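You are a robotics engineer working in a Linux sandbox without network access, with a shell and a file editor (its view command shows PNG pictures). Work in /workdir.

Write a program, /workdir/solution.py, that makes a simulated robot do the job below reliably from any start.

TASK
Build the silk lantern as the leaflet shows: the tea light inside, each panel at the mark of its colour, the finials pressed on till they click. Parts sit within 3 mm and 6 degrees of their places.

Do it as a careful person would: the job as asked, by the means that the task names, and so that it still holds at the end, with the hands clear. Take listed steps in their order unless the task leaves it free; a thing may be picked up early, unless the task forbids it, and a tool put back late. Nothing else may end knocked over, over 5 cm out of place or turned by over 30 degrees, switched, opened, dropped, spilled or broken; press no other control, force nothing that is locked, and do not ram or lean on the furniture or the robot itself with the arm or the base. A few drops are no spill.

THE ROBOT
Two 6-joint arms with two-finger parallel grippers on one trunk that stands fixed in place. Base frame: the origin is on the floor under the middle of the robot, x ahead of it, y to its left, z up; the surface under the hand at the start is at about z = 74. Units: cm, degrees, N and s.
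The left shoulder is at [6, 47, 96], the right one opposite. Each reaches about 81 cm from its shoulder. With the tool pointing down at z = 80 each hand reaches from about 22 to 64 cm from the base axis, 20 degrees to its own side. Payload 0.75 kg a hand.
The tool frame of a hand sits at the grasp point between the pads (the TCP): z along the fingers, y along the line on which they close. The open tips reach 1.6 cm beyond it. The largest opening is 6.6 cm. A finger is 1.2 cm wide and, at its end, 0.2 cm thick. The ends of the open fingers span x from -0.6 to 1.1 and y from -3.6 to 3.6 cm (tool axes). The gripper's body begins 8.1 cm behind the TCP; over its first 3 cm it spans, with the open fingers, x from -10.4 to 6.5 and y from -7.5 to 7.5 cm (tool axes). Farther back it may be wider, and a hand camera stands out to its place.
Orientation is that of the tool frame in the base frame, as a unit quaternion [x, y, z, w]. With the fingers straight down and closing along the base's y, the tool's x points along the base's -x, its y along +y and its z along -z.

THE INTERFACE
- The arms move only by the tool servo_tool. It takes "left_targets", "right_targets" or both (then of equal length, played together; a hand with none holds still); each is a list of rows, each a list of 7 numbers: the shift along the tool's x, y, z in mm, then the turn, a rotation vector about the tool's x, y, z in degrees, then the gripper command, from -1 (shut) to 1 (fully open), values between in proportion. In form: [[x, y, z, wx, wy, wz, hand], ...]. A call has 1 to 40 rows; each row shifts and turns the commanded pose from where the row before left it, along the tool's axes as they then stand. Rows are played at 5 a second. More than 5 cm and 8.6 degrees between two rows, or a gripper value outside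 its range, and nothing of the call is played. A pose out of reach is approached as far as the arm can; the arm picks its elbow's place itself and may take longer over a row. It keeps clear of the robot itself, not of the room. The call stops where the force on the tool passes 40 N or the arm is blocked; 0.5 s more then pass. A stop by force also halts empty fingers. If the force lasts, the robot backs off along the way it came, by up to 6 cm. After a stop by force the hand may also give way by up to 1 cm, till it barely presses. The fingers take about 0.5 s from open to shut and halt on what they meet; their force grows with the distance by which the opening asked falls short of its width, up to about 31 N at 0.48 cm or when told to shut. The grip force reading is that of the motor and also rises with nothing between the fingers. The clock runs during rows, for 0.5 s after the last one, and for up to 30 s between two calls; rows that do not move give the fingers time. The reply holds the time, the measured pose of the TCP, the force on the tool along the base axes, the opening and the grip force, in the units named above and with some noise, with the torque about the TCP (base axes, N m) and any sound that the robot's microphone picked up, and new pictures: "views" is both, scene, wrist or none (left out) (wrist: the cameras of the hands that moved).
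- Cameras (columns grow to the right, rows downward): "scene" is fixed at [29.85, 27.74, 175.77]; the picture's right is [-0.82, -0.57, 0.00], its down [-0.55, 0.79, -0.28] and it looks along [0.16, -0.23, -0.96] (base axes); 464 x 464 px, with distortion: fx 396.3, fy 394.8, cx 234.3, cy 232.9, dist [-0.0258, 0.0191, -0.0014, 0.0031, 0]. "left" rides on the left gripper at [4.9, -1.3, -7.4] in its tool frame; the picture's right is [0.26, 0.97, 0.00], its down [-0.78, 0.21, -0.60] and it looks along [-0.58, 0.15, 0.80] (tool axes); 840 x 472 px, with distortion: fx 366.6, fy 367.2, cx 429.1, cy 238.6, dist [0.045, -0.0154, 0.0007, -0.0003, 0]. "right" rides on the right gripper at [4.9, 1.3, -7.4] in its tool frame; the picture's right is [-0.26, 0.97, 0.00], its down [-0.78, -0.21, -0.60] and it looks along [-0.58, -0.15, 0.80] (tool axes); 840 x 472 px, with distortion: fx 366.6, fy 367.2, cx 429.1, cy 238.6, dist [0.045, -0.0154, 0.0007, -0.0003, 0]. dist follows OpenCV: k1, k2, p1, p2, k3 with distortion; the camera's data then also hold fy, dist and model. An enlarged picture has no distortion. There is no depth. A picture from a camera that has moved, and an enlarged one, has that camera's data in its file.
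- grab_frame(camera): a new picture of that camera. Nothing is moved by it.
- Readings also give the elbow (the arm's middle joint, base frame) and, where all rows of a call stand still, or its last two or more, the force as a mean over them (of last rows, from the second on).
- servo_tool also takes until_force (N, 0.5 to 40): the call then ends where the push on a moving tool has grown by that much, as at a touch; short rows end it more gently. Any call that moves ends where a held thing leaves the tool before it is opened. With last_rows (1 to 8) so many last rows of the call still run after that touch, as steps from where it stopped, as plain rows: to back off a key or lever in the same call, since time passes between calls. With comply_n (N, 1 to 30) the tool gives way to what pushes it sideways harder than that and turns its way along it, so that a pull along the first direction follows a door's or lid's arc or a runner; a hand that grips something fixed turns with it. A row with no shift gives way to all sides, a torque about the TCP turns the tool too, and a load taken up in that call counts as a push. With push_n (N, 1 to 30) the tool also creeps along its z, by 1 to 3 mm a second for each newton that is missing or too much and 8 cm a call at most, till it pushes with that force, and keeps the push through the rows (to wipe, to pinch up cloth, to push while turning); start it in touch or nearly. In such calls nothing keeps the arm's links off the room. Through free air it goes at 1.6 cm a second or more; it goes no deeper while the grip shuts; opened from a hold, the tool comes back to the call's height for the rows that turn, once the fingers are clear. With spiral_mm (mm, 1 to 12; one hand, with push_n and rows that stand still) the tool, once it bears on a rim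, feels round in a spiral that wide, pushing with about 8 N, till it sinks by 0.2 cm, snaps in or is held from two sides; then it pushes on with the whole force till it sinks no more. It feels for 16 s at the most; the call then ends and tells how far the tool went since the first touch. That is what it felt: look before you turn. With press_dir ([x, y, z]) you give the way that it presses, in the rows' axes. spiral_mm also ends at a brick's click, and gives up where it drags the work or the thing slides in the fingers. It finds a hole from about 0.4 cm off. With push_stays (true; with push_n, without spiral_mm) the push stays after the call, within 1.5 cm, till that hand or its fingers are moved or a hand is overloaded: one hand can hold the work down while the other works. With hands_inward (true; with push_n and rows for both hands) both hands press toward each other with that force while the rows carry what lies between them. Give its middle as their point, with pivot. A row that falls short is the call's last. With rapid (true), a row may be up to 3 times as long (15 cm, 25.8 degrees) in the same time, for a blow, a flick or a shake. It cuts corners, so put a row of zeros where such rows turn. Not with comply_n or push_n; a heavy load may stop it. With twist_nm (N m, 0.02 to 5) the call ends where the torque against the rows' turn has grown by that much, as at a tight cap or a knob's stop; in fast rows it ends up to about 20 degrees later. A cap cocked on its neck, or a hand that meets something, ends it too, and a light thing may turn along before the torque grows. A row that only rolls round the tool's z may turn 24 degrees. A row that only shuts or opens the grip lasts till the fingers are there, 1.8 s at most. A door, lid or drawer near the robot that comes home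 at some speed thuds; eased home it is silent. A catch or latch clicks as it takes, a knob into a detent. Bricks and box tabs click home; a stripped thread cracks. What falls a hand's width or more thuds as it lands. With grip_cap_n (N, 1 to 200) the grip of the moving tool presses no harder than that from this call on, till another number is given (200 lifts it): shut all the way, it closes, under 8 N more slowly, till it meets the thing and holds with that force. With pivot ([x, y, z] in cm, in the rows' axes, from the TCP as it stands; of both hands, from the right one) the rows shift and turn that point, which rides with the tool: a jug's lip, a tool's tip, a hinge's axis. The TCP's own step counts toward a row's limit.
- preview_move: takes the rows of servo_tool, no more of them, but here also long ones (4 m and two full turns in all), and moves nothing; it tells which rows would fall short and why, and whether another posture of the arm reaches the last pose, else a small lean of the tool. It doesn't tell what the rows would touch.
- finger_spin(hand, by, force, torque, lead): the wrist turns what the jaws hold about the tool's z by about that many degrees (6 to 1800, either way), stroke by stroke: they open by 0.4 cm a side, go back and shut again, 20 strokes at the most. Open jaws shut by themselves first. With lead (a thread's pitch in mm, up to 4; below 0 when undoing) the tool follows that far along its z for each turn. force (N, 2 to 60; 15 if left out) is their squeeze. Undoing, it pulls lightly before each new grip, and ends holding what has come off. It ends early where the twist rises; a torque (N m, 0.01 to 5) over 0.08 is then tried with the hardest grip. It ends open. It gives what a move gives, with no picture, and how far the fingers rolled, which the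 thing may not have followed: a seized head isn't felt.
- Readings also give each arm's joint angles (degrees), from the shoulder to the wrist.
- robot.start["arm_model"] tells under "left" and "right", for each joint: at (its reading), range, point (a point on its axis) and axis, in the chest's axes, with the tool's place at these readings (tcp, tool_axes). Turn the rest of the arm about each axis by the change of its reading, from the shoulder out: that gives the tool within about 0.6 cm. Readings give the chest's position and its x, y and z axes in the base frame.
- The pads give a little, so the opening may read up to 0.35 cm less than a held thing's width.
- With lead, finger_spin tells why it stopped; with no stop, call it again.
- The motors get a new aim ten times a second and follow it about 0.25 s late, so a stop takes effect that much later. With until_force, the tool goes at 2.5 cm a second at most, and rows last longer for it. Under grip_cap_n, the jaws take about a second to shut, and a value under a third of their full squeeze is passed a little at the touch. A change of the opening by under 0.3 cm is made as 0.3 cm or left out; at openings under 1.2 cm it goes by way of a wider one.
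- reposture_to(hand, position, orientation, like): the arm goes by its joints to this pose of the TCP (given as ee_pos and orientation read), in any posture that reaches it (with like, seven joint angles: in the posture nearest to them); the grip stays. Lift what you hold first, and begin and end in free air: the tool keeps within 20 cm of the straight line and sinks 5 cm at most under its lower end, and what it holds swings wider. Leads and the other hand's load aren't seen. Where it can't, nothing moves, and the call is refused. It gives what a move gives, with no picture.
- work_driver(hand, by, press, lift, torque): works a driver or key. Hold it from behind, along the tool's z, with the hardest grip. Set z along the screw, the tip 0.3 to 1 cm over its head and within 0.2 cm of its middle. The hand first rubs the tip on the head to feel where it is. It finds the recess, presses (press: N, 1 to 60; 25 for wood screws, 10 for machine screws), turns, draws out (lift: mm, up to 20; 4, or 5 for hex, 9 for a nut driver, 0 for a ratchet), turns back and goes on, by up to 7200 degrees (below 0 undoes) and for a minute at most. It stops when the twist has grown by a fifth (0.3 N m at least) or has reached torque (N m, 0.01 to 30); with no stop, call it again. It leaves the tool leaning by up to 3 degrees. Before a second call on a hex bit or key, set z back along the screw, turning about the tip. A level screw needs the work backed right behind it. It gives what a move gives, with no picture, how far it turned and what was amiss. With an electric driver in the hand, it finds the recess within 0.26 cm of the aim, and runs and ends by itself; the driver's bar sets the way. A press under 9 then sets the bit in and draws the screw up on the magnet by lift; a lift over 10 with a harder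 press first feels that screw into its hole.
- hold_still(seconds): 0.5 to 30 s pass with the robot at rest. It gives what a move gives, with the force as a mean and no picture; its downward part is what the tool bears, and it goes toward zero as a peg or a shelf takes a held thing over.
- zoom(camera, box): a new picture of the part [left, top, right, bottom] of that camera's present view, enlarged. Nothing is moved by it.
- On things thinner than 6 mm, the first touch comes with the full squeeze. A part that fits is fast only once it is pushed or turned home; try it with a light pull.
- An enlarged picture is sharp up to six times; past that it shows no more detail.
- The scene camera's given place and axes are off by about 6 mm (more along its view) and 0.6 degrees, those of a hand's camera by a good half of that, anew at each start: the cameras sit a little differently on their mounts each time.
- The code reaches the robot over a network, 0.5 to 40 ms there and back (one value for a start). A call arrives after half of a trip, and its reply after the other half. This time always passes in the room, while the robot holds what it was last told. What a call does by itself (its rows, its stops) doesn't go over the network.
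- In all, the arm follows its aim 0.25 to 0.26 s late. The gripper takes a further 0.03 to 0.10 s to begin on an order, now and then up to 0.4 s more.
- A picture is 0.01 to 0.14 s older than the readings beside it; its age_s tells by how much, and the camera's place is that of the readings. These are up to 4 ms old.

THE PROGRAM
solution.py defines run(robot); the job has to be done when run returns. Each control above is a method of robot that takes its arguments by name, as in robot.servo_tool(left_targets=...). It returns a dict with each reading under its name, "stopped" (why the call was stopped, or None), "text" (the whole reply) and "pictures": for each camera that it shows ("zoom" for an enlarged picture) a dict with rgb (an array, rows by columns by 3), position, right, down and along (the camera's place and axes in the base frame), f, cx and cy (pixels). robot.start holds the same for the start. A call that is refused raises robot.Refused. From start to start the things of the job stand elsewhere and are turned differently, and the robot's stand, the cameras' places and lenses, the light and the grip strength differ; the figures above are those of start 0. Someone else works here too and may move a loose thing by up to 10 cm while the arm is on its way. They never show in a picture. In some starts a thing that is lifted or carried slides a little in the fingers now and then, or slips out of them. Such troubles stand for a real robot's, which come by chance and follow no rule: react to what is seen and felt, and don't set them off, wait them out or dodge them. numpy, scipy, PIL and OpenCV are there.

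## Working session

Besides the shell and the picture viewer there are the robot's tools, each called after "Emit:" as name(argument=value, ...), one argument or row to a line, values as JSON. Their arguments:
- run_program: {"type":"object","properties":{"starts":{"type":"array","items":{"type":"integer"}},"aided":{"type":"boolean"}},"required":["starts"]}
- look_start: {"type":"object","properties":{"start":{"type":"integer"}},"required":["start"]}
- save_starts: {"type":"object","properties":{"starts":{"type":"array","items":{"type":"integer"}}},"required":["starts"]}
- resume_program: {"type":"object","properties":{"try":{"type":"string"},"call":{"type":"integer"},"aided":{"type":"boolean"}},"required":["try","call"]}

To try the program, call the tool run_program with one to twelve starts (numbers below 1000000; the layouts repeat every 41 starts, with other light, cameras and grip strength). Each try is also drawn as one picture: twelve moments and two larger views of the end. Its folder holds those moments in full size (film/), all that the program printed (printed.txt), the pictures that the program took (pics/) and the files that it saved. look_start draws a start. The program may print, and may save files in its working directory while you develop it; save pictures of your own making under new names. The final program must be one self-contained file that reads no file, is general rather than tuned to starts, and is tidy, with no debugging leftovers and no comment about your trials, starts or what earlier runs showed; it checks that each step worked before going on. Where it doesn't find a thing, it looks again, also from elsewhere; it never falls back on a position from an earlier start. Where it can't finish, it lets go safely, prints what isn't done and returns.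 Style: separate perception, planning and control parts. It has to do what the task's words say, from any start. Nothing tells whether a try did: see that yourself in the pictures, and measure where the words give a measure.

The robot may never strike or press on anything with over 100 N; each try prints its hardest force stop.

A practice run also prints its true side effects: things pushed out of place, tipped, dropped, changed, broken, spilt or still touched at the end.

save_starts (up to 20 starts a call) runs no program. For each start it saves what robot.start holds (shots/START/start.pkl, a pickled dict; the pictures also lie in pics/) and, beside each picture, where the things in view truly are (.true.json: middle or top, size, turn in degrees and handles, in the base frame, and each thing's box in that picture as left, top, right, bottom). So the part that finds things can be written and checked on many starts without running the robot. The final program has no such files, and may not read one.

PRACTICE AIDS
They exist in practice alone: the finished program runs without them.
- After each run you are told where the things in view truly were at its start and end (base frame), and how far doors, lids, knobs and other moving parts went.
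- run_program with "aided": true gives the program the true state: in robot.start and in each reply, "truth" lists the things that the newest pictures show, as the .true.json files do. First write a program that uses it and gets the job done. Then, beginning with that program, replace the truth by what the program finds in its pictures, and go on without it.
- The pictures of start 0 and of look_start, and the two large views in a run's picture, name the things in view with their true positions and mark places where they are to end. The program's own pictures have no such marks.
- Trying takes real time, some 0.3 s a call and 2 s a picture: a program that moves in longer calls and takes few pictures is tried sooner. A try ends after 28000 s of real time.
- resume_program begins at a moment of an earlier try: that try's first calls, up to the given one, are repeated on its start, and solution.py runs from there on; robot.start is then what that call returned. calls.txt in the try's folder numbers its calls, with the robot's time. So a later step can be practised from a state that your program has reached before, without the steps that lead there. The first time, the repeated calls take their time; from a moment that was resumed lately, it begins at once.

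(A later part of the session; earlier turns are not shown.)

```bash
cd /workdir && cat src/f_planning.py
```

```text
# =============================================================================
# Planning
# =============================================================================

class Trouble(Exception):
    """A step did not go as planned."""


DOWN = np.diag([-1., 1, -1])


def grasp(point, tilt, depth):
    """A tool pose that closes along a thing's y, with `point` on the pads, `depth` from their tips.

    A positive tilt puts the camera on the hand's high side.
    """
    rotation = turn(EY * tilt * DEG) @ DOWN
    return pose_of(point - rotation @ (Gripper.PAD_MIDDLE, 0, Gripper.TIP - depth), rotation)


def backed(pose, distance):
    """A tool pose drawn back along the fingers."""
    return pose @ pose_of(-EZ * distance)


def raised(poses, height):
    return pose_of(EZ * height) @ poses


def both_ways(*tilts):
    return sorted({*tilts, *(-tilt for tilt in tilts)})


# Per kind of part: its width in the grip, the opening to take it with, the squeeze that it bears,
# the lift that frees it, how far above its seat it first meets the lantern, the play that it has there,
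# and its grasps with what each costs in sight or in risk when the part is put in.
Handling = namedtuple("Handling", "width opening squeeze lift entry play grasps")
FIRM = 200
HANDLING = {
    "base": Handling(.6, 2.6, FIRM, 1., 0, 0,
                     [(flat_pose(ROD_SPOT, ROD_SPOT, 0, k * np.pi / 4) @ grasp(EZ * z, tilt, .6), z / 4)
                      for z in (9, 12.2) for k in range(8) for tilt in (-25, 0, 15, 30, 45)]),
    "light": Handling(3.8, 5.4, 12, 1.5, PLATE_TOP - RECESS, .08,
                      [(grasp(EZ * 1.4, tilt, .55), 0) for tilt in both_ways(0, 10, 20, 30, 45, 90)]),
    "post": Handling(2.2, 4.2, FIRM, 1.5, ROD_TOP - SEAT, .06,
                     [(grasp(EZ * 8.2, tilt, .9), max(0, -8 - tilt, tilt - 20) / 15)
                      for tilt in both_ways(0, 8, 15, 22, 30, 38, 46, 54, 62, 90)]),
    "panel": Handling(.3, 2.4, FIRM, 2.5, SEAT + POST_HEIGHT - PLATE_TOP, .04,
                      [(grasp(np.array([x, 0, 8.3]), tilt, .8), (x + 2) / 5 + max(0, -tilt) / 20)
                       for x in (-2, -1, 0, 1, 2) for tilt in both_ways(0, 10, 20, 30, 40)]),
    "frame": Handling(3.0, 4.4, FIRM, 1.5, ROD_TOP - SEAT - POST_HEIGHT, .06,
                      [(grasp(np.array([0, y, z]), tilt, depth), abs(tilt) / 20 + risk)
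                       for z, depth, risk in ((0, .8, 0), (.45, .35, 5))
                       for y in (5.1, -5.1) for tilt in both_ways(0, 10, 20, 30)]),
    "finial": Handling(1.8, 3.2, FIRM, 1.5, ROD_TOP - SEAT - POST_HEIGHT - FRAME_THICK, .06,
                       [(grasp(EZ * .9, tilt, .65 - min(abs(tilt), 80) / 300), max(0, tilt + 20) / 30)
                        for tilt in both_ways(0, 10, 20, 32, 45, 65, 90, 110)]
                       + [(spin(EX, side * np.pi / 2) @ grasp(EY * side * FINIAL_HEIGHT / 2, 0, .4), 0)
                          for side in (1, -1)])}
HOVER, APPROACH = 4.5, 2.5
# Poses at which the lower edge of the shut finger tips bears on the top of a finial.
PRESSES = np.array([grasp(EZ * FINIAL_HEIGHT, tilt, 0) @ pose_of(EX * .4 * np.sign(tilt))
                    for tilt in both_ways(0, 10, 20, 32)])


class Obstacles:
    """Solid boxes and a floor, for measuring how much room is left around a set of balls."""

    # The robot's own deck and the columns of its arms.
    DECK_EDGE = np.array([17.8, 83.3])
    ROBOT = np.array([((0, 0, DECK_EDGE[1] - 20), (DECK_EDGE[0], 70, 20)),
                      ((6, 47, 96), (9, 9, 13)), ((6, -47, 96), (9, 9, 13))])

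    def __init__(self, solids):
        solids = [*solids, (self.ROBOT, np.eye(4))]
        frames = np.array([pose @ pose_of(centre) for boxes, pose in solids for centre, _ in boxes])
        self.centres, self.axes = frames[:, :3, 3], frames[:, :3, :3]
        self.halves = np.array([half for boxes, _ in solids for _, half in boxes])

    def room(self, balls, pose, floor=TABLE):
        points, radii = carry(pose, balls[:, :3]), balls[:, 3]
        low, high = points.min(axis=0) - 4, points.max(axis=0) + 4
        extent = np.einsum("nij,nj->ni", np.abs(self.axes), self.halves)
        near = np.all((self.centres + extent > low) & (self.centres - extent < high), axis=1)
        outside = np.abs((points - self.centres[near, None]) @ self.axes[near]) - self.halves[near, None]
        distances = norm(np.maximum(outside, 0), axis=2) + np.minimum(outside.max(axis=2), 0)
        return min(np.min(distances - radii, initial=3), np.min(points[:, 2] - radii) - floor)


# One carry: the arm, the turn under which the thing is taken, the grasp, the pose to bring it to,
# which of the goals that is (None for a stop on the way), and the cost of all that is still to do.
Leg = namedtuple("Leg", "limb variant grasp target goal cost")


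class Planner:
    """Chooses where to look from, how to take and bring the parts, and the ways between."""

    RELAY, TRAIL = 4., 24.
    CLEAR_HEIGHT = TABLE + 15.5

    def __init__(self, scene, eyes):
        self.scene, self.eyes = scene, eyes
        self.stands, self.blocked, self.setbacks, self.bad_sites, self.homes, self.lane = {}, {}, [], [], {}, []

    def shun(self, tool):
        """Notes a tool pose at which something went wrong, so that others are tried first."""
        self.setbacks = [*self.setbacks[-5:], tool]

    @staticmethod
    def strain(limb, tools):
        """Grows as the joints near their limits, the arm is stretched or the hand nears the robot's deck."""
        margin = limb.kinematics.margin(limb.joints_for(tools))
        spare = np.maximum(limb.kinematics.SPAN - norm(limb.kinematics.wrist(tools), axis=-1), 0)
        beyond = np.maximum(tools[..., ::2, :] @ Gripper.BACK.T - Obstacles.DECK_EDGE[:, None], 0)
        off_deck = norm(beyond, axis=-2).min(axis=-1)
        return np.where((margin > 0) & (off_deck > 3),
                        np.exp(-np.abs(margin) / (7 * DEG)) + 3 * np.exp(-spare / .9) + np.exp(3 - off_deck), np.inf)

    def effort(self, limb, tools, rise):
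        """The cost of working at tool poses, from which the hand has to rise and to draw back."""
        tilt = np.arccos(np.clip(-tools[..., 2, 2], -1, 1))
        cost, down = np.full(tilt.shape, np.inf), tilt < 63.5 * DEG
        tools = tools[down]
        cost[down] = (tilt[down] / (30 * DEG)) ** 2 + np.max(
            [self.strain(limb, poses) for poses in (tools, raised(tools, rise), backed(tools, HOVER))], axis=0)
        for setback in self.setbacks:
            cost[down] += 2 * np.exp(-np.sum(((tools - setback) * (2, 2, 2, .5)) ** 2, axis=(1, 2)))
        return cost

    @staticmethod
    def hand_fits(obstacles, tool, opening, rise, floor=TABLE, least=0.):
        balls = Gripper.balls(opening)
        poses = [tool, *(backed(tool, back) for back in (1.5, 3, HOVER)),
                 *(raised(tool, height) for height in np.arange(rise, 0, -2.5))]
        return all(obstacles.room(balls, pose, floor) > least for pose in poses)

    def footing(self, thing, tools, opening):
        """A cost for grasps whose finger tips come down lower than a board, but not over bare table."""
        tips = np.array([(Gripper.PAD_MIDDLE, side * (opening / 2 + .1), Gripper.TIP) for side in (1, -1)])
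        tips = tips @ tools[..., :3, :3].swapaxes(-1, -2) + tools[..., None, :3, 3]
        room = self.eyes.read_cells(self.room_on_table(thing, 1)[1], tips)
        return np.sum((tips[..., 2] < TABLE + BOARD_THICK + .2) * np.exp(-room / .5), axis=-1)

    # ---- Carrying -------------------------------------------------------------------------------

    def room_on_table(self, but, rim=5):
        """For each cell of the table, the distance to the nearest one that may not be bare."""
        cells, bare = table_grid(self.eyes.CELL), self.eyes.bare_table()
        outlines = [(carry(thing.pose(), thing.shape.point), thing is but)
                    for thing in self.scene.known() if thing.parent is None]
        outlines += [(carry(rack, box_balls(*RACK, 30, 0)[:, :3]), False) for rack in self.lane]
        for points, freed in sorted(outlines, key=lambda outline: not outline[1]):
            hull = cv2.convexHull(np.round((points[:, 1::-1] - cells[0, 0, 1::-1]) / self.eyes.CELL).astype(np.int32))
            cv2.fillConvexPoly(bare, hull, int(freed))
            if freed:
                cv2.polylines(bare, [hull], True, 1, rim)
        return cells, cv2.distanceTransform(np.pad(bare, 1), cv2.DIST_L2, 5)[1:-1, 1:-1] * self.eyes.CELL

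    def stops(self, thing):
        """Poses on the bare table at which a thing can be set down to be taken anew."""
        (cells, room), shape = self.room_on_table(thing), thing.shape
        on_its_side = abs(thing.pose()[2, 2]) < .75
        points = cells[room > 2 + (shape.radius if on_its_side else np.abs(shape.point[:, :2]).max() * 1.4)]
        reaches = np.array([norm((points - limb.kinematics.shoulder)[:, :2], axis=1)
                            for limb in self.scene.limbs.values()])
        near = points[np.argsort(np.abs(reaches.min(axis=0) - 47) + .15 * norm(points - thing.centre(), axis=1))]
        shared = points[np.argsort(reaches.max(axis=0))]
        points = np.vstack([near[distinct(near, 7, 12)], shared[distinct(shared, 4, 6)]])
        stops = [flat_pose(*point, yaw * DEG) for point in points for yaw in ((0,) if shape.round else (0, 30, 60))]
        if on_its_side:
            side = lying(shape.height, HANDLING[thing.kind].width / 2)
            stops += [flat_pose(*point, yaw * DEG) @ side for point in points[:4] for yaw in range(0, 360, 45)]
        return stops + (self.scene.rails if thing is self.scene.frame else [])

    @staticmethod
    def headroom(thing):
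        """How high over its seat a part is clear of the lantern."""
        return max(HANDLING[thing.kind].entry + APPROACH, ROD_TOP + 1 - SEATS[thing.kind][0][2, 3])

    def lift(self, thing):
        """How far a part has to be lifted to come free."""
        return self.headroom(thing) if thing.parent is self.scene.base else HANDLING[thing.kind].lift

    def carrying(self, thing, goals):
        """The next leg of the best way to bring a thing to one of the goal poses."""
        scene, handling, symmetries = self.scene, HANDLING[thing.kind], thing.shape.symmetries
        limbs, holder = list(scene.limbs.values()), scene.holder(thing)
        grasps, handicaps = map(list, zip(*handling.grasps))
        if holder:
            grasps.append(inverse(thing.local))
            handicaps.append(handicaps[np.argmin([norm(each - grasps[-1]) for each in grasps[:-1]])])
        places = np.array([thing.pose(), *goals, *([] if thing.kind == "panel" else self.stops(thing))])
        is_goal = (np.arange(len(places)) > 0) & (np.arange(len(places)) <= len(goals))
        rises = np.where(is_goal, self.headroom(thing), handling.lift)
        rises[0] = self.lift(thing)
        tools = (places[:, None] @ symmetries)[:, :, None] @ np.array(grasps)
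        costs = np.array([[self.effort(limb, *place) for place in zip(tools, rises)] for limb in limbs])
        costs[:, is_goal] += handicaps
        costs[:, 0] += self.footing(thing, tools[0], handling.opening)
        floors = np.minimum((thing.shape.point @ places[:, 2, :3].T).min(axis=0) + places[:, 2, 3], TABLE + BOARD_THICK)
        if holder:
            costs[..., -1][[limb is not holder for limb in limbs]] = costs[:, 0] = np.inf
            costs[limbs.index(holder), 0, 0, -1] = 0
        obstacles, cleared = Obstacles(scene.solids(but=(thing, *limbs))), set()
        while True:
            least = costs.min(axis=2)
            legs = (least[:, :, None] + least[:, None]).transpose(1, 2, 0, 3).reshape(len(places), len(places), -1)
            to_go, prices = np.where(is_goal, 0, np.inf), legs.min(axis=2)
            for _ in range(2):
                to_go = np.where(is_goal, 0, self.RELAY + np.min(prices + to_go, axis=1))
            to_go[0] = np.inf
            cost, here, ends = np.min(prices[0] + to_go), 0, []
            if not np.isfinite(cost):
                raise Trouble(f"no way to bring the {thing.name} to its place")
            while not is_goal[here]:
                there = np.argmin(prices[here] + to_go)
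                arm, hold = divmod(legs[here, there].argmin(), len(grasps))
                ends += [(arm, place, costs[arm, place, :, hold].argmin(), hold) for place in (here, there)]
                here = there
            for end in ends[bool(holder):]:
                _, place, variant, hold = end
                least_room = -.3 if holder and hold == len(grasps) - 1 else 0
                if end not in cleared and not self.hand_fits(obstacles, tools[place, variant, hold], handling.opening,
                                                             rises[place], floors[place], least_room):
                    costs[:, place, variant, hold] = np.inf
                    break
                cleared.add(end)
            else:
                (arm, _, variant, hold), (_, place, turned, _) = ends[:2]
                return Leg(limbs[arm], symmetries[variant], grasps[hold], places[place] @ symmetries[turned],
                           place - 1 if is_goal[place] else None, cost)

    def pressing(self, finial):
        """The arm and the pose, in a finial's frame, with which to press on it."""
        limbs, holds = list(self.scene.limbs.values()), (finial.shape.symmetries[:, None] @ PRESSES).reshape(-1, 4, 4)
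        tools, obstacles = finial.pose() @ holds, Obstacles(self.scene.solids(but=(finial, *limbs)))
        costs = np.array([self.effort(limb, tools, APPROACH) for limb in limbs])
        for arm, hold in zip(*np.unravel_index(np.argsort(costs, axis=None), costs.shape)):
            if np.isfinite(costs[arm, hold]) and self.hand_fits(obstacles, tools[hold], 0, APPROACH):
                return limbs[arm], holds[hold]
        raise Trouble("no way to press on the finial")

    # ---- The place of the base ------------------------------------------------------------------

    def blocked_holds(self, thing, holds):
        """Infinite for each hold at which the hand would meet the lantern as it stands in this part's step."""
        if thing.kind not in self.blocked:
            scene, seat = self.scene, SEATS[thing.kind][0]
            shapes = {each.kind: each.shape for each in scene.things}
            solids = [(shapes[kind].boxes, each) for kind in STEPS[1:STEPS.index(thing.kind) + 1]
                      for each in SEATS[kind] if each is not seat]
            lantern = Obstacles([(boxes, raised(shifted(pose, 60 * EX), TABLE))
                                 for boxes, pose in [(scene.base.shape.boxes, np.eye(4)), *solids]])
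            self.blocked[thing.kind] = np.where(
                [[self.hand_fits(lantern, tool, HANDLING[thing.kind].opening, self.headroom(thing)) for tool in tools]
                 for tools in raised(shifted(seat, 60 * EX), TABLE) @ holds], 0, np.inf)
        return self.blocked[thing.kind]
< truncated lines 260-272 >
...       picks = np.minimum(picks, picks.min() + 1.5 * self.RELAY)
            goals, extras = bases @ seat, self.blocked_holds(thing, holds) + handicaps
            tools = goals[:, None, None] @ holds
            puts = np.array([np.min(self.effort(limb, tools, self.headroom(thing)) + extras, axis=1) for limb in limbs])
            shoulder = min((limb.kinematics.shoulder for limb in limbs), key=lambda point: norm(point - thing.centre()))
            total += weight * np.minimum((picks[:, None] + puts).min(axis=(0, 2)),
                                         norm((goals[:, :3, 3] - shoulder)[:, :2], axis=1).clip(50) - 35)
        for site in self.bad_sites:
            total += 20 * np.exp(-(norm((bases - site)[:, :2, 3], axis=1) / 3) ** 2)
        return total

    def trails(self, corner, count):
        """Random ways of one rod with two straight legs each, and how the base would trail behind it."""
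        base, rng = self.scene.base.pose(), self.eyes.rng
        rod = carry(base, SEATS["post"][corner][:3, 3])[:2]
        ends = rng.uniform((22, -18), (base[0, 3] + 8, 20), (count, 2))
        bends = (rod + ends) / 2 + rng.normal(size=(count, 2)) * rng.uniform(0, 5, (count, 1))
        rods = np.concatenate([np.linspace(rod + 0 * ends, bends, 10, endpoint=False), np.linspace(bends, ends, 11)])
        headings = [np.full(count, np.arctan2(*(rod - base[:2, 3])[::-1]))]
        for dx, dy in np.diff(rods, axis=0).transpose(0, 2, 1):
            headings.append(headings[-1] + (np.cos(headings[-1]) * dy - np.sin(headings[-1]) * dx) / self.TRAIL)
        headings = np.array(headings)[..., None]
        centres = rods - ROD_SPOT * 2 ** .5 * np.concatenate([np.cos(headings), np.sin(headings)], axis=-1)
        cloud = np.concatenate([centres, headings - headings[0] + yaw_of(base)], axis=-1).transpose(1, 0, 2)
        return flat_poses(cloud.reshape(-1, 3), TABLE).reshape(count, -1, 4, 4)

    def sliding(self, jobs):
        """How to drag the base by a rod to where the arms reach it better, or None.

        The leg comes with the moves of the hand along the way.
        """
        scene, handling, room = self.scene, HANDLING["base"], self.room_on_table(self.scene.base)[1]
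        limbs, start = list(scene.limbs.values()), scene.base.pose()
        rim = at_height(np.linspace(square(7.4), np.roll(square(7.4), 1, 0), 6, endpoint=False).reshape(-1, 2), 0)
        options = []
        for corner in range(4):
            ways = self.trails(corner, 1500)
            outlines = rim @ ways[..., :2, :3].swapaxes(-1, -2) + ways[..., None, :2, 3]
            space = self.eyes.read_cells(room, outlines).min(axis=2)
            fine = np.flatnonzero((space.min(axis=1) >= min(1.2, space[0, 0])) & (space[:, -1] > 1.4))
            fine = fine[np.argsort(ways[fine, -1, 0, 3] + .5 * np.abs(ways[fine, -1, 1, 3]))]
            ends = np.c_[ways[fine, -1, :2, 3], 12 * ways[fine, -1, :2, 0]]
            options += [(corner, ways[k], space[k, -1]) for k in fine[distinct(ends, 1.3, 70)]]
        present, *costs = self.awkwardness(np.array([start, *(way[-1] for _, way, _ in options)]), jobs)
        costs = np.add(costs, [1 / space for *_, space in options])
        obstacles = Obstacles(scene.solids(but=limbs))
        grasps, handicaps = map(np.array, zip(*handling.grasps))
        for k in np.argsort(costs)[:np.sum(costs < present - 1.5)]:
            corner, way, _ = options[k]
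            shifts = ((way - start) @ SEATS["post"][corner])[:, :3, 3] * (1, 1, 0)
            moves = np.array([pose_of(shift) for shift in shifts])
            tools = start @ QUARTERS[corner] @ grasps
            prices = np.array([self.effort(limb, moves[::5, None] @ tools, HOVER).max(axis=0) + handicaps
                               for limb in limbs])
            for arm, hold in zip(*np.unravel_index(np.argsort(prices, axis=None), prices.shape)):
                if np.isfinite(prices[arm, hold]) and self.hand_fits(obstacles, tools[hold], handling.opening, 0):
                    return Leg(limbs[arm], QUARTERS[corner], grasps[hold], way[-1], None, costs[k]), moves
        return None

    # ---- The place of the rack ------------------------------------------------------------------

    def racked(self):
        """The panels in the rack from near to far, the direction of their row, and how far it has been drawn."""
        panels = sorted((panel for panel in self.scene.panels.values() if panel.known and not panel.parent),
                        key=lambda panel: panel.centre()[0])
        if not panels:
            return [], EX, 0
        heading = wrapped(yaw_of(panels[0].pose()) + np.pi / 2, np.pi)
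        row = np.array([np.cos(heading), np.sin(heading), 0])
        drawn = [(self.homes.setdefault(panel, panel.centre()) - panel.centre()) @ row for panel in panels]
        return panels, row, drawn[0]

    def drawing(self):
        """How to move the rack by its first panel, as that panel, its leg and the moves on the way, or None.

        The rack is drawn nearer if its last panel is hard to reach, and pushed back before the first one leaves it.
        """
        scene, handling, limbs = self.scene, HANDLING["panel"], list(self.scene.limbs.values())
        panels, row, drawn = self.racked()
        if not panels:
            return None
        first, last = panels[0], panels[-1]
        limb = min(limbs, key=lambda each: norm(each.kinematics.shoulder - last.centre()))
        holds = (last.shape.symmetries[:, None] @ np.array([hold for hold, _ in handling.grasps])).reshape(-1, 4, 4)
        end = max(self.homes.values(), key=lambda home: home @ row)
        rack = flat_pose(*(end - (RACK_END + drawn) * row)[:2], TABLE, np.arctan2(row[1], row[0]))
        if first is last:
            shifts = np.arange(drawn, 2, -.5)
        else:
            around, lining = Obstacles(scene.solids(but=(*panels, scene.light, *limbs))), box_balls(*RACK, 1., 0)
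            least_room, costs = min(.8, around.room(lining, rack, 0) - .3), {}
            for shift in np.arange(0, min(drawn - 9.5, -.1), -1):
                if around.room(lining, shifted(rack, shift * row), 0) < least_room:
                    break
                tools = shifted(last.pose(), shift * row) @ holds
                costs[shift] = self.effort(limb, tools, handling.lift).min() - shift / 5
            shifts = [shift for shift in sorted(costs, key=costs.get) if costs[0] > max(2.6, costs[shift] + .5)]
        obstacles = Obstacles(scene.solids(but=(first, *limbs)))
        for shift in shifts:
            moves = np.array([pose_of(part * shift * row) for part in np.linspace(0, 1, 9)])
            tools = (moves @ first.pose())[:, None] @ holds
            prices = self.effort(limb, tools, handling.lift).max(axis=0) + np.abs(holds[:, 0, 3])
            for hold in np.argsort(prices)[:np.isfinite(prices).sum()]:
                if self.hand_fits(obstacles, tools[0, hold], handling.opening, 0):
                    self.lane.append(moves[-1] @ rack)
                    return first, Leg(limb, np.eye(4), holds[hold], moves[-1] @ first.pose(), None, prices[hold]), moves
        return None

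    # ---- Ways -----------------------------------------------------------------------------------

    def load(self, limb, gap):
        """Balls around a hand and what it holds, in the tool frame, and what is in their way."""
        held, balls = self.scene.held(limb), [Gripper.balls(gap)]
        for thing in held:
            lining = np.vstack([box_balls(centre, half, .9, .2) for centre, half in thing.shape.boxes])
            balls.append(np.c_[carry(thing.local, lining[:, :3]), lining[:, 3]])
        return np.vstack(balls), Obstacles(self.scene.solids(but=(limb, *held)))

    def lifts(self, limb, joints, balls):
        """Postures above the given one, the first being itself, each with its lowest point."""
        tool, postures = limb.tool_at(joints), [joints]
        inward = limb.kinematics.shoulder - tool[:3, 3]
        inward = np.r_[inward[:2], 0] / norm(inward[:2])
        amounts = np.arange(0, 16, 1.)
        for height in (3, 6, 9, 12, 15, 19):
            high = raised(tool, height)
            for poses in ([shifted(high, inward * amount) for amount in amounts],
                          [nudged(high, np.r_[0, 0, 0, np.cross(EZ, inward) * amount / 20]) for amount in amounts]):
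                solutions = limb.joints_for(np.array(poses))
                fine = np.flatnonzero(limb.kinematics.margin(solutions) > 0)
                if len(fine) and not np.allclose(solutions[fine[0]], postures[-1]):
                    postures.append(solutions[fine[0]])
        return [(posture, np.min(carry(limb.tool_at(posture), balls[:, :3])[:, 2])) for posture in postures]

    def route(self, limb, goal, gap):
        """Joint postures that lead clear of everything to a tool pose, high up if it is far."""
        start, end = limb.joints, limb.joints_for(goal)
        if not limb.kinematics.margin(end) > -6 * DEG:
            raise Trouble("out of reach")
        balls, obstacles = self.load(limb, gap)
        ends = [(pose[:3, 3], obstacles.room(balls, pose)) for pose in (limb.tool.pose(), goal)]

        def length(a, b):
            step = step_between(limb.tool_at(a), limb.tool_at(b))
            return norm(step[:3]) + 10 * np.abs(b - a).max()

        shortfalls = {}

        def shortfall(a, b):
            if (a.tobytes(), b.tobytes()) not in shortfalls:
                poses = [limb.tool_at(joints) for joints in np.linspace(a, b, 2 + int(length(a, b) / 1.2))]
                shortfalls[a.tobytes(), b.tobytes()] = max(
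                    min(1.5, *(room - .15 + .2 * norm(pose[:3, 3] - point) for point, room in ends))
                    - obstacles.room(balls, pose) for pose in poses)
            return shortfalls[a.tobytes(), b.tobytes()]

        options = []
        ups, downs = self.lifts(limb, start, balls), self.lifts(limb, end, balls)
        for (first, low1), (second, low2) in itertools.product(ups, downs):
            span = norm((limb.tool_at(first) - limb.tool_at(second))[:2, 3])
            lowness = max(0, self.CLEAR_HEIGHT - low1) + max(0, self.CLEAR_HEIGHT - low2)
            way = [start, first, second, end]
            options.append((sum(map(length, way, way[1:])) + lowness * np.clip(span / 4 - 1, 0, 3), way))
        options = [way for _, way in sorted(options, key=lambda option: option[0])][:60]
        for tolerance in (0, .5, 1.):
            for way in options:
                if all(shortfall(way[k], way[k + 1]) <= tolerance for k in (0, 2, 1)):
                    return [b for a, b in zip(way, way[1:]) if a is not b]
        raise Trouble("no clear way")

    # ---- Viewpoints -----------------------------------------------------------------------------

    def standpoints(self, limb):
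        """Tool poses in reach, high above the table."""
        if limb.name not in self.stands:
            poses = np.array([
                pose_of(limb.kinematics.shoulder * (1, 1, 0)) @ spin(EZ, -limb.kinematics.side * bearing * DEG)
                @ pose_of((radius, 0, z)) @ spin(EY, -tilt * DEG) @ pose_of(rotation=DOWN)
                for bearing in range(-4, 70, 9) for radius in range(26, 63, 6) for z in (94, 101) for tilt in (0, 22)])
            poses = (poses[:, None] @ np.array([spin(EZ, k * np.pi / 6) for k in range(12)])).reshape(-1, 4, 4)
            fine = (self.strain(limb, poses) < .5) & (poses[:, 0, 3] > 22) & (poses[:, 0, 3] < 58)
            self.stands[limb.name] = poses[fine]
        return self.stands[limb.name]

    def sight(self, limb, tools, points):
        """How well each point is seen from each tool pose with the hand open, from 0 to 1."""
        cameras, lens = tools @ limb.camera.local, self.eyes.lenses[limb.name]
        rays = (points - cameras[:, None, :3, 3]).astype(np.float32)
        local, distances = rays @ cameras[:, :3, :3].astype(np.float32), norm(rays, axis=2)
        shown = lens.shows(lens.project(local)) & (local[..., 2] > 3)
        return shown * (rays[..., 2] / distances) ** 2 / (1 + (distances / 38) ** 4)

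    def viewpoint(self, limb, points, weights, used):
        """The tool pose with the best sight of the weighted points that differs from those used."""
        tools = self.standpoints(limb)
        worth = np.concatenate([self.sight(limb, part, points) @ weights for part in np.array_split(tools, 8)])
        joints = limb.joints_for(tools)
        worth /= 1 + .06 * np.abs(joints - limb.joints).max(axis=1)
        for view in used:
            if view.limb is limb:
                apart = norm((joints - view.joints) * [2, 2, 2, 1, 1, .5], axis=1)
                worth *= 1 - .6 * np.exp(-(apart / .5) ** 2)
        return tools[worth.argmax()], worth.max()

    def outlook(self, limb, points, other_eyes, distances, rises, hands=()):
        """A pose from which a hand sees some points near by and otherwise than other eyes do, or None.

        The hands are the boxes and poses of the other hand while it works there.
        """
        lens, middle = self.eyes.lenses[limb.name], points.mean(axis=0)
        home = np.arctan2(*(limb.kinematics.shoulder - middle)[1::-1])
        aim = spin(EX, np.arctan2(100 - lens.centre[1], lens.focal[1]))
        cameras = np.array([
            pose_of(middle) @ spin(EZ, home + bearing * DEG) @ spin(EY, -rise * DEG) @ pose_of(EX * distance)
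            @ spin(EY, -np.pi / 2) for bearing in range(-180, 180, 18) for rise in rises for distance in distances])
        rolls = np.array([spin(EZ, k * np.pi / 6) @ aim for k in range(12)])
        stands = (cameras[:, None] @ rolls).reshape(-1, 4, 4) @ inverse(limb.camera.local)
        stands = np.concatenate([[limb.tool.pose()], stands])
        stands = stands[self.strain(limb, stands) < .8]
        if hands:
            stands = stands[(stands[:, 1, 3] - middle[1]) * limb.kinematics.side > 7]
        eyes = (stands @ limb.camera.local)[:, :3, 3]
        rays = middle - eyes
        worth = np.min([norm(np.cross(rays, middle - eye), axis=1) / norm(middle - eye) for eye in other_eyes], axis=0)
        worth /= norm(rays, axis=1) ** 1.6
        travel = np.abs(limb.joints_for(stands) - limb.joints).max(axis=1)
        worth *= (self.sight(limb, stands, points) > 0).mean(axis=1) ** 2 / (1 + .1 * travel + .5 * (travel > 1e-3))
        limbs = self.scene.limbs.values()
        solids = self.scene.solids(but=(*limbs, *filter(self.scene.holder, self.scene.things)))
        obstacles, balls = Obstacles([*solids, *hands]), Gripper.balls(Gripper.OPEN)
        for k in np.argsort(-worth)[:300]:
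            hidden = np.any([blocked(carry(inverse(pose), eyes[k]), carry(inverse(pose), points), boxes, 0)
                             for boxes, pose in [*solids, *hands[:1]]], axis=0)
            if hidden.mean() < .3 and obstacles.room(balls, stands[k], TABLE + 1.5) > 2.5:
                return stands[k]
        return None
```

```bash
cd /workdir && cat src/h_task.py
```

```text
# =============================================================================
# Task
# =============================================================================

class Builder:
    """Does the job. What is to be done next always follows from what is known of the scene."""

    def __init__(self, robot):
        self.scene = Scene(robot.start)
        self.eyes = Eyes(self.scene)
        self.planner = Planner(self.scene, self.eyes)
        self.arms = {limb: Arm(robot, self.scene, limb) for limb in self.scene.limbs.values()}
        self.views, self.watched_from, self.parked, self.sited, self.rack_moves = [], [], set(), {}, 0
        for limb, arm in self.arms.items():
            self.eyes.view(limb, robot.start["pictures"][limb.name])
        for arm in self.arms.values():
            arm.synchronise()

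    def note(self, *words):
        pass

    # ---- Moving and looking ---------------------------------------------------------------------

    def other(self, limb):
        return next(each for each in self.arms if each is not limb)

    def apart(self, limb, goal):
        """Whether the other hand is well off to its own side of a pose."""
        return (goal - self.other(limb).tool.pose())[1, 3] * limb.kinematics.side > 22

    def go(self, limb, goal, watched=False):
        """Takes a hand to a pose by a clear way, once the other hand is aside."""
        other = self.other(limb)
        if not (watched or self.apart(limb, goal)):
            self.park(other)
        self.parked.discard(limb)
        self.arms[limb].travel(self.planner.route(limb, goal, limb.gap))

    def park(self, limb):
        if limb not in self.parked:
            aside = pose_of((30, 44 * limb.kinematics.side, 102), DOWN)
            self.arms[limb].travel(self.planner.route(limb, aside, limb.gap))
            self.parked.add(limb)

    def snap(self, limb):
        self.views = [*self.views[-11:], self.eyes.view(limb, self.arms[limb].picture())]
        return self.views[-1]

    def look(self, limbs, *things):
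        """Refines the poses of things from new pictures; one that is not there is forgotten."""
        views = [self.snap(limb) for limb in limbs]
        verdicts = [[self.eyes.track(view, thing) for thing in things] for view in views]
        for thing, seen in zip(things, zip(*verdicts)):
            if False in seen and True not in seen and not thing.settled:
                if self.scene.holder(thing):
                    thing.loosen(3 * thing.slack)
                    raise Trouble(f"the {thing.name} has moved in the fingers")
                thing.forget()
                self.views = views
                raise Trouble(f"the {thing.name} is not where it was")

    def free_limbs(self):
        return [limb for limb in self.arms if not self.scene.held(limb)]

    def look_at(self, limb, points, weights):
        """Takes a picture of the weighted points from a new side, and tells how well each was seen."""
        tool = self.planner.viewpoint(limb, points, weights, self.views)[0]
        self.arms[limb].grip(Gripper.OPEN)
        with suppress(Trouble):
            self.go(limb, tool)
        self.snap(limb)
        return self.planner.sight(limb, tool[None], points)[0]

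    def search(self, things, rounds):
        """Looks around until all of these things are found, or for so many rounds."""
        points = table_grid(2., TABLE + 3).reshape(-1, 3)
        prior = np.exp(-((points[:, 0] - 46) / 22) ** 4 - ((points[:, 1] + 2) / 44) ** 4)
        unseen, hunches = np.ones(len(points)), []
        for attempt in range(rounds):
            missing = [thing for thing in things if not thing.known]
            if not missing:
                break
            interest = prior * (1 - .9 * self.eyes.bare_table()[::4, ::4].ravel())
            for hunch in hunches:
                interest += 10 * np.exp(-(norm((points - hunch)[:, :2], axis=1) / 2.5) ** 2) / np.sqrt(unseen + .01)
            for place in [thing.last_seen for thing in missing if thing.last_seen is not None]:
                interest += 10 * np.exp(-(norm((points - place)[:, :2], axis=1) / (8 + 3 * attempt)) ** 2)
            limbs = sorted(self.free_limbs(), key=lambda limb: limb in self.parked)
            for limb in limbs:
                own = interest / (1 + np.exp(-(points[:, 1] * limb.kinematics.side + 6) / 4))
                if len(limbs) == 1 or own @ unseen > .3 * interest @ unseen:
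                    for _ in range(4 if len(missing) > 8 else 2):
                        unseen *= 1 - .65 * self.look_at(limb, points, own * unseen)
            hunches = []
            for shape in dict.fromkeys(thing.shape for thing in missing):
                hunches += self.eyes.find([thing for thing in missing if thing.shape is shape], self.views)
            self.note("search", attempt, [thing.name for thing in things if not thing.known], np.round(hunches))

    def study(self, thing):
        """Finds a small part anew from near by, since from afar it is not plain how it lies."""
        centre, views = thing.centre(), []
        limb = min(self.free_limbs(), key=lambda limb: norm(limb.kinematics.shoulder - centre))
        thing.forget()
        eyes = [centre + 50 * EZ]
        for _ in range(3):
            stand = self.planner.outlook(limb, centre + .8 * np.eye(3), eyes, (17, 20, 24, 29), (45, 58, 71))
            if stand is not None:
                eyes.append((stand @ limb.camera.local)[:3, 3])
                self.arms[limb].grip(Gripper.OPEN)
                with suppress(Trouble):
                    self.go(limb, stand)
                    views.append(self.snap(limb))
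        self.eyes.find([thing], views or self.views, thorough=True)
        thing.studied = thing.known
        self.note("STUDY", thing.name, centre, thing.known, thing.centre(), tilt_of(thing.pose()) / DEG, [(round(float(t.score), 2), round(tilt_of(t.pose) / DEG)) for t in self.eyes.trials[1][:5]], [(t["centre"], t["tilt"]) for t in truth_of(thing.name) if norm(t["centre"][:2] - centre[:2]) < 3][:1])

    # ---- Taking and letting go ------------------------------------------------------------------

    @contextmanager
    def closing_in(self, thing, limb, hold, opening):
        """Brings a hand to a pose at a thing, looking on the way. If the block fails, the hand draws back."""
        arm, planned = self.arms[limb], thing.pose() @ hold
        self.planner.shun(planned)
        arm.grip(opening)
        self.go(limb, backed(planned, HOVER))
        try:
            for rise in (2., .7):
                self.look([limb], thing)
                drift = step_between(planned, thing.pose() @ hold)
                self.note("drift", drift[:3].round(2), (drift[3:] / DEG).round(1))
                if norm(drift[:3]) > 1.2 or norm(drift[3:]) > 12 * DEG:
                    raise Trouble(f"the {thing.name} lies otherwise than it seemed")
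                if not arm.glide(limb.above(thing.pose() @ hold, rise), carry_on=rise < 1):
                    raise Trouble("the hand met something")
            arm.reach(thing.pose() @ hold)
            yield
        except Trouble:
            arm.grip(opening)
            arm.glide(backed(planned, HOVER))
            raise
        self.planner.setbacks.pop()

    def seize(self, thing, leg):
        limb, handling = leg.limb, HANDLING[thing.kind]
        with self.closing_in(thing, limb, leg.variant @ leg.grasp, handling.opening):
            self.arms[limb].grip(0, grip_cap_n=handling.squeeze)
            self.note("gap", limb.gap)
            if not -.5 < limb.gap - handling.width < .35:
                thing.loosen(thing.slack)
                raise Trouble(f"the fingers missed the {thing.name}")

    def let_go(self, limb, opening):
        arm = self.arms[limb]
        arm.grip(opening)
        arm.glide(backed(limb.tool.pose(), HOVER), speed=6)
        self.views = []

    def take(self, thing, leg):
        """Lifts a part clear of where it lies. The fingers square it up as they shut."""
        limb, lift = leg.limb, self.planner.lift(thing)
        self.seize(thing, leg)
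        thing.origin = thing.origin if thing.parent else thing.pose()
        local = inverse(limb.tool.pose()) @ thing.pose() @ leg.variant
        pads = pose_of((Gripper.PAD_MIDDLE, 0, Gripper.TIP - .7))
        squared = inverse(leg.grasp)
        error = step_between(pads, local @ inverse(squared) @ pads)
        self.note("held", np.r_[error[:3] * 10, error[3:] / DEG].round(1))
        local = nudged(pads, error * (1, 0, 1, 0, 1, 0)) @ inverse(pads) @ squared
        offset = (local - pads)[:3, 3]
        thing.put(limb.tool, local, doubt((.1, .03, .1), (1, 2, 1), offset), doubt((.3, .03, .4), (2, 8, 2), offset))
        self.views = []
        self.arms[limb].glide(raised(limb.tool.pose(), lift + .5), speed=3)
        self.check_hold(thing, limb)

    def check_hold(self, thing, limb):
        if limb.gap < max(HANDLING[thing.kind].width - .5, .1):
            thing.forget()
            self.views = []
            raise Trouble(f"the {thing.name} has slipped out of the fingers")

    def drag(self, thing, leg, moves):
        """Takes hold of a thing and draws it over the table."""
        limb, arm = leg.limb, self.arms[leg.limb]
        self.seize(thing, leg)
        end, tools = moves[-1] @ limb.tool.pose(), raised(moves[[0, *range(len(moves)), -1]] @ limb.tool.pose(), .3)
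        path = limb.joints_for(np.array([between(a, b, part) for a, b in zip(tools, tools[1:]) for part in (.5, 1)]))
        if not np.isnan(path).any() and arm.follow(path):
            arm.glide(end)

    def slide_base(self, leg, moves):
        base, limb = self.scene.base, leg.limb
        self.drag(base, leg, moves)
        offset = (leg.target - limb.tool.pose())[:3, 3] * (1, 1, 0)
        base.put(None, leg.target, doubt((.5, .5, .02), (.1, .1, 8), offset), base.slack)
        self.let_go(limb, Gripper.OPEN)
        self.look([limb], base)
        self.note("slid", step_between(leg.target, base.pose()))

    def move_rack(self, handle, leg, moves):
        panels = self.planner.racked()[0]
        self.rack_moves += 1
        self.note("DRAW", handle.name, moves[-1][:3, 3])
        self.drag(handle, leg, moves)
        for panel in panels:
            panel.local = moves[-1] @ panel.local
            panel.loosen(panel.slack)
        self.let_go(leg.limb, HANDLING["panel"].opening)
        self.look([leg.limb], *panels)

    def site_base(self, kind):
        """Slides the base to where the arms reach it well in this step, unless it stands there already."""
        base = self.scene.base
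        if kind not in self.sited or norm(step_between(self.sited[kind], base.pose()) * (1, 1, 1, 10, 10, 10)) > 2.5:
            jobs = [(thing, seat, 1 if thing.kind == kind else .5) for things in self.to_do()
                    for thing, seat in zip(things, self.seats(things)) if thing.known]
            for _ in range(2):
                plan = self.planner.sliding(jobs)
                if not plan:
                    break
                self.note("slide", plan[0].limb.name, plan[0].target[:2, 3], yaw_of(plan[0].target) / DEG, plan[0].cost)
                self.slide_base(*plan)
            self.sited = {kind: base.pose()}

    def set_down(self, thing, leg):
        """Puts a held part on the table."""
        limb, arm = leg.limb, self.arms[leg.limb]
        self.go(limb, limb.above(leg.target @ inverse(thing.local), APPROACH))
        self.check_hold(thing, limb)
        self.look([limb], thing)
        arm.hover(thing, leg.target, APPROACH, .8)
        arm.reach(raised(leg.target, .1) @ inverse(thing.local))
        arm.stroke((thing.pose() - leg.target)[2, 3] + .3)
        thing.put(None, nudged(leg.target, step_between(leg.target, thing.pose()) * (1, 1, 0, 0, 0, 1)),
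                  doubt((.2, .2, .1), (.2, .2, 3)), doubt((.4, .4, .1), (.2, .2, 5)))
        thing.studied = leg.target[2, 2] > .75
        self.let_go(limb, HANDLING[thing.kind].opening)

    # ---- Putting in -----------------------------------------------------------------------------

    def neighbours(self, thing, seat):
        """The posts between which a panel goes, or the frame onto which a finial goes."""
        near = {"panel": self.scene.posts, "finial": [self.scene.frame]}.get(thing.kind, ())
        return [each for each in near if self.scene.is_seated(each) and norm((each.local - seat)[:2, 3]) < 8]

    def mouth(self, thing, seat):
        """The pose at which a part first meets the lantern."""
        pose, posts = raised(self.scene.base.pose() @ seat, HANDLING[thing.kind].entry), self.neighbours(thing, seat)
        if len(posts) < 2:
            return pose
        grooves = [carry(inverse(pose) @ post.pose(), [carry(quarter, (.9, 0, POST_HEIGHT * (post.pose()[2, 2] > 0)))
                                                       for quarter in QUARTERS]) for post in posts]
        a, b = (points[norm(points, axis=1).argmin()] for points in grooves)
        return pose @ flat_pose(*(a + b)[:2] / 2, 0, np.arctan((a - b)[1] / (a - b)[0]))

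    def watch(self, thing, limbs, seat):
        """Measures a held part against its seat."""
        self.check_hold(thing, limbs[-1])
        self.look(limbs, self.scene.base, *self.neighbours(thing, seat), thing)

    def jostle(self, thing, seat):
        """After a touch, the lantern and the part in the fingers may lie a little otherwise."""
        self.scene.base.loosen(doubt((.08, .08, 0), (0, 0, .5)))
        for neighbour in self.neighbours(thing, seat):
            neighbour.loosen(.05 * neighbour.slack)
        thing.loosen(.05 * thing.slack)

    def post_watch(self, thing, limb, seat):
        """Sets the free hand where its camera sees a part go in from a new side, if that can be done."""
        watcher, mouth = self.other(limb), self.mouth(thing, seat)
        tools = [raised(mouth, height) @ inverse(thing.local) for height in (0, 5, -HANDLING[thing.kind].entry)]
        rim = thing.shape.point[thing.shape.point[:, 2] < 2.5]
        stand = None if thing.kind == "light" else self.planner.outlook(
            watcher, carry(raised(mouth, 1.), rim[::len(rim) // 20]),
            [(tools[0] @ limb.camera.local)[:3, 3], *self.watched_from[-3:]],
            (19, 24, 30), (25, 38, 50), [(Gripper.boxes(limb.gap), tool) for tool in tools])
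        if stand is None:
            self.park(watcher)
            return []
        self.note("watch", stand[:3, 3], stand[:3, 2])
        self.watched_from.append((stand @ watcher.camera.local)[:3, 3])
        if norm(stand - watcher.tool.pose()) > 1e-6:
            self.arms[watcher].grip(Gripper.OPEN)
            self.go(watcher, stand)
        return [watcher]

    def thread(self, thing, limbs, seat, by_feel):
        """One attempt to start a held part on its rods, in its grooves or in its recess."""
        arm, handling = self.arms[limbs[-1]], HANDLING[thing.kind]
        arm.hover(thing, self.mouth(thing, seat), 1.3)
        self.watch(thing, limbs, seat)
        mouth = self.mouth(thing, seat)
        left = arm.home_in(thing, mouth, handling.play)
        free = arm.limb.force[2]
        for depth in (left + .15, .2, .2, .2, .2):
            arm.stroke(depth)
            error, resisted = step_between(mouth, thing.pose()), arm.limb.force[2] > free + 4.5
            self.note("thread", np.r_[error[:3] * 10, error[3:] / DEG].round(1), arm.limb.force, free)
            if resisted or error[2] < -.28:
                break
        self.jostle(thing, seat)
        depth = min(.9, handling.entry - .1)
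        if error[2] < (-.38 if resisted else -.28):
            arm.stroke(max(depth + error[2], .05))
        elif by_feel:
            arm.feel_around()
            self.jostle(thing, seat)
        else:
            return False
        self.watch(thing, limbs, seat)
        error = step_between(self.mouth(thing, seat), thing.pose())
        self.note("entered", np.r_[error[:3] * 10, error[3:] / DEG].round(1), arm.limb.force)
        upright = norm(error[3:5]) < max(3 * DEG, .27 / thing.shape.radius)
        return error[2] < -.55 * depth and norm(error[:2]) < .3 and upright

    def lower(self, thing, limbs, seat):
        """Lowers a started part onto its seat, and tells whether it has got there."""
        arm, entry = self.arms[limbs[-1]], HANDLING[thing.kind].entry
        for _ in range(3):
            goal = raised(self.mouth(thing, seat), -entry)
            height = (thing.pose() - goal)[2, 3]
            for k, rest in enumerate(np.linspace(height, .5, 1 + int((height + .5) / 1.8))[1:]):
                arm.glide(raised(goal, rest) @ inverse(thing.local), speed=3, carry_on=k > 0, until_force=25)
                error = step_between(raised(goal, rest), thing.pose())
                self.note("down", np.r_[error[:3] * 10, error[3:] / DEG].round(1), arm.limb.force)
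                if error[2] > .8:
                    break
            free = arm.limb.force[2]
            for _ in range(6):
                height = (thing.pose() - goal)[2, 3]
                if height < -.15 or arm.limb.force[2] > free + 6:
                    break
                arm.stroke(np.clip(height, .2, .5))
            self.jostle(thing, seat)
            self.watch(thing, limbs, seat)
            error = step_between(self.scene.base.pose() @ seat, thing.pose())
            self.note("lowered", np.r_[error[:3] * 10, error[3:] / DEG].round(1), arm.limb.force)
            if error[2] < (.55 if thing.kind == "finial" else .2):
                return True
            arm.ease_off()
        return False

    def insert(self, thing, limbs, seat, by_feel):
        """One attempt to bring a held part onto its seat. If it fails, the part is lifted clear again."""
        arm, seated = self.arms[limbs[-1]], False
        self.scene.clicked = False
        try:
            seated = self.thread(thing, limbs, seat, by_feel) and self.lower(thing, limbs, seat)
            if seated and thing.kind == "finial":
                arm.press(22, 16)
            elif seated:
                arm.ease_off()
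        except Trouble:
            if not self.scene.clicked:
                raise
        finally:
            if not (seated or self.scene.clicked):
                depth = (self.mouth(thing, seat) - thing.pose())[2, 3]
                arm.glide(raised(arm.limb.tool.pose(), depth + APPROACH), speed=3)
        return seated or self.scene.clicked

    def put_in(self, thing, limb, seat):
        """Takes a held part to its seat and lets go of it there."""
        handling = HANDLING[thing.kind]
        self.planner.shun(self.scene.base.pose() @ seat @ inverse(thing.local))
        for _ in range(3):
            limbs = [*self.post_watch(thing, limb, seat), limb]
            for height in dict.fromkeys(np.round((self.planner.headroom(thing) - handling.entry, APPROACH), 1)):
                self.go(limb, limb.above(self.mouth(thing, seat) @ inverse(thing.local), height), watched=True)
                self.watch(thing, limbs, seat)
            if any(self.insert(thing, limbs, seat, attempt > 0 and thing.kind != "panel") for attempt in range(3)):
                break
        else:
            raise Trouble(f"the {thing.name} does not go in")
        self.planner.setbacks.pop()
        self.watched_from = []
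        thing.insertions += 1
        self.jostle(thing, seat)
        self.eyes.seat(thing, seat)
        self.let_go(limb, handling.opening)
        thing.clicked, thing.settled = self.scene.clicked, self.scene.clicked or thing.insertions > 2
        self.look(limbs, self.scene.base, *self.neighbours(thing, seat), thing)
        self.note("RESULT", self.scene.clicked, thing.name, np.array(self.scene.offset(thing, seat)) / (.1, .1, DEG), [(t["centre"], t["yaw"], t["tilt"]) for t in truth_of(thing.name) if norm(t["centre"][:2] - thing.centre()[:2]) < 3][:1])

    def press_home(self, finial):
        """Presses on the top of a finial with the shut finger tips till it clicks."""
        limb, hold = self.planner.pressing(finial)
        arm = self.arms[limb]
        self.scene.clicked = False
        finial.presses += 1
        try:
            with self.closing_in(finial, limb, hold, 0):
                arm.press(22 + 2 * finial.presses, 30)
                self.jostle(finial, finial.local)
                self.note("PRESSED", self.scene.clicked, limb.name, tilt_of(hold) / DEG)
                if not self.scene.clicked:
                    raise Trouble("the finial has not clicked")
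            self.let_go(limb, 0)
        finally:
            finial.clicked, finial.settled = self.scene.clicked, self.scene.clicked or finial.settled

    # ---- The leaflet ----------------------------------------------------------------------------

    def advance(self, things, seat):
        """Carries one of several like parts to a seat, or to a stop on the way there."""
        scene, plans = self.scene, []
        for thing in [thing for thing in things if thing.parent] or things:
            with suppress(Trouble):
                plans.append((self.planner.carrying(thing, [scene.base.pose() @ seat]), thing))
        if not plans:
            self.sited = {}
            self.planner.bad_sites.append(scene.base.pose())
            raise Trouble(f"no way to bring a {things[0].name} to its place")
        leg, thing = min(plans, key=lambda plan: plan[0].cost)
        self.note("PLAN", thing.name, thing.centre(), leg.limb.name, "tilt", np.arcsin(leg.grasp[0, 2]) / -DEG, leg.grasp[:3, 3], leg.goal, leg.cost)
        if not scene.holder(thing):
            self.take(thing, leg)
            leg = self.planner.carrying(thing, [scene.base.pose() @ seat])
        if leg.goal is None:
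            self.set_down(thing, leg)
        else:
            self.put_in(thing, leg.limb, inverse(scene.base.pose()) @ leg.target)

    def to_do(self):
        """The parts that are not in place, step by step as the leaflet names them."""
        loose = [thing for thing in self.scene.things if not self.scene.is_seated(thing)
                 or thing.kind == "finial" and not thing.clicked and thing.presses < 3]
        return [step for kind in STEPS[1:] if (step := [thing for thing in loose if thing.kind == kind])]

    def seats(self, things):
        """The seats for some like parts: a panel's is at its mark, and of the others the farthest come first."""
        scene, kind = self.scene, things[0].kind
        if kind != "panel":
            return sorted(scene.free_seats(kind), key=lambda seat: -(scene.base.pose() @ seat)[:2, 3] @ (1, 1))
        colours = self.eyes.mark_colours()
        return [SEATS[kind][colours.index(panel.name.split()[0])] for panel in things if colours]

    def step(self, things):
        """Does the next bit of a step of the leaflet."""
        scene, kind = self.scene, things[0].kind
        for thing in scene.things:
            thing.settled |= STEPS.index(thing.kind) < STEPS.index(kind) and scene.is_seated(thing)
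        holding = [thing for thing in things if scene.holder(thing)]
        for thing in holding:
            self.check_hold(thing, scene.holder(thing))
        self.search([scene.base] + ([] if holding else things), 4)
        if kind == "finial" and scene.base.known and not holding and any(map(scene.is_seated, things)):
            return self.press_home(next(filter(scene.is_seated, things)))
        things = [thing for thing in things if thing.known and not scene.is_seated(thing)]
        if not (scene.base.known and things):
            raise Trouble(f"the {kind if scene.base.known else 'base'} is not to be found")
        if kind == "panel":
            racked, _, drawn = self.planner.racked()
            things = [panel for panel in things if panel.parent][:1] or [racked[-1 if drawn > 2 else 0]]
        if not self.seats(things):
            self.inspect()
            raise Trouble("the colours of the marks are in doubt")
        if not holding:
            drawing = self.rack_moves < 6 and self.planner.drawing()
            if drawing and kind == "panel":
                return self.move_rack(*drawing)
            self.site_base(kind)
            for thing in things:
                if thing.shape.round and not thing.studied:
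                    return self.study(thing)
        return self.advance(things, self.seats(things)[0])

    def inspect(self):
        """Looks the lantern over from both sides."""
        scene = self.scene
        points = carry(scene.base.pose(), [seat[:3, 3] for kind in ("panel", "finial") for seat in SEATS[kind]])
        for limb in self.free_limbs():
            self.look_at(limb, points, np.ones(len(points)))
            for thing in (scene.base, *filter(scene.is_seated, scene.things)):
                self.eyes.track(self.views[-1], thing)

    def build(self):
        """Works till all is in place or too much has gone wrong."""
        scene, troubles = self.scene, 0
        with suppress(Trouble):
            self.search([scene.base, scene.frame, *scene.panels.values(), scene.light, *scene.posts, *scene.finials], 4)
        for _ in range(90):
            self.note("CHECKPOINT")
            if not self.to_do() or troubles > 14:
                break
            before = sum(map(len, self.to_do()))
            try:
                self.step(self.to_do()[0])
                if not self.to_do():
                    self.inspect()
            except (Trouble, np.linalg.LinAlgError) as trouble:
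                print(f"Trouble: {trouble}")
                self.note("TROUBLE", trouble)
                troubles += 1
            if sum(map(len, self.to_do())) < before:
                troubles = 0

    def empty_hand(self, limb):
        """Puts what a hand holds on the table, or a panel back in the rack. If need be it is lowered where it is."""
        for _ in range(4):
            with suppress(Trouble):
                for thing in self.scene.held(limb):
                    places = [thing.origin] if thing.kind == "panel" else self.planner.stops(thing)
                    self.set_down(thing, self.planner.carrying(thing, places))
        for thing in self.scene.held(limb):
            height = carry(thing.pose(), thing.shape.point)[:, 2].min() - TABLE
            self.arms[limb].glide(raised(limb.tool.pose(), -height), speed=2, until_force=12)
            thing.forget()
            self.let_go(limb, HANDLING[thing.kind].opening)

    def finish(self):
        """Lets go of what is still held, takes the hands away and tells what is not done."""
        for action, limb in itertools.product((self.empty_hand, self.park), self.arms):
            with suppress(Trouble):
                action(limb)
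        left = [f"{thing.name} ({'no click heard' if self.scene.is_seated(thing) else 'not in place'})"
                for thing in self.scene.things if thing is not self.scene.base
                and not (self.scene.is_seated(thing) and (thing.clicked or thing.kind != "finial"))]
        print("Not done: " + ", ".join(left) if left else "The lantern is built.")


def run(robot):
    builder = Builder(robot)
    try:
        builder.build()
    except Exception as error:
        print(f"Giving up: {error!r}")
    builder.finish()
```

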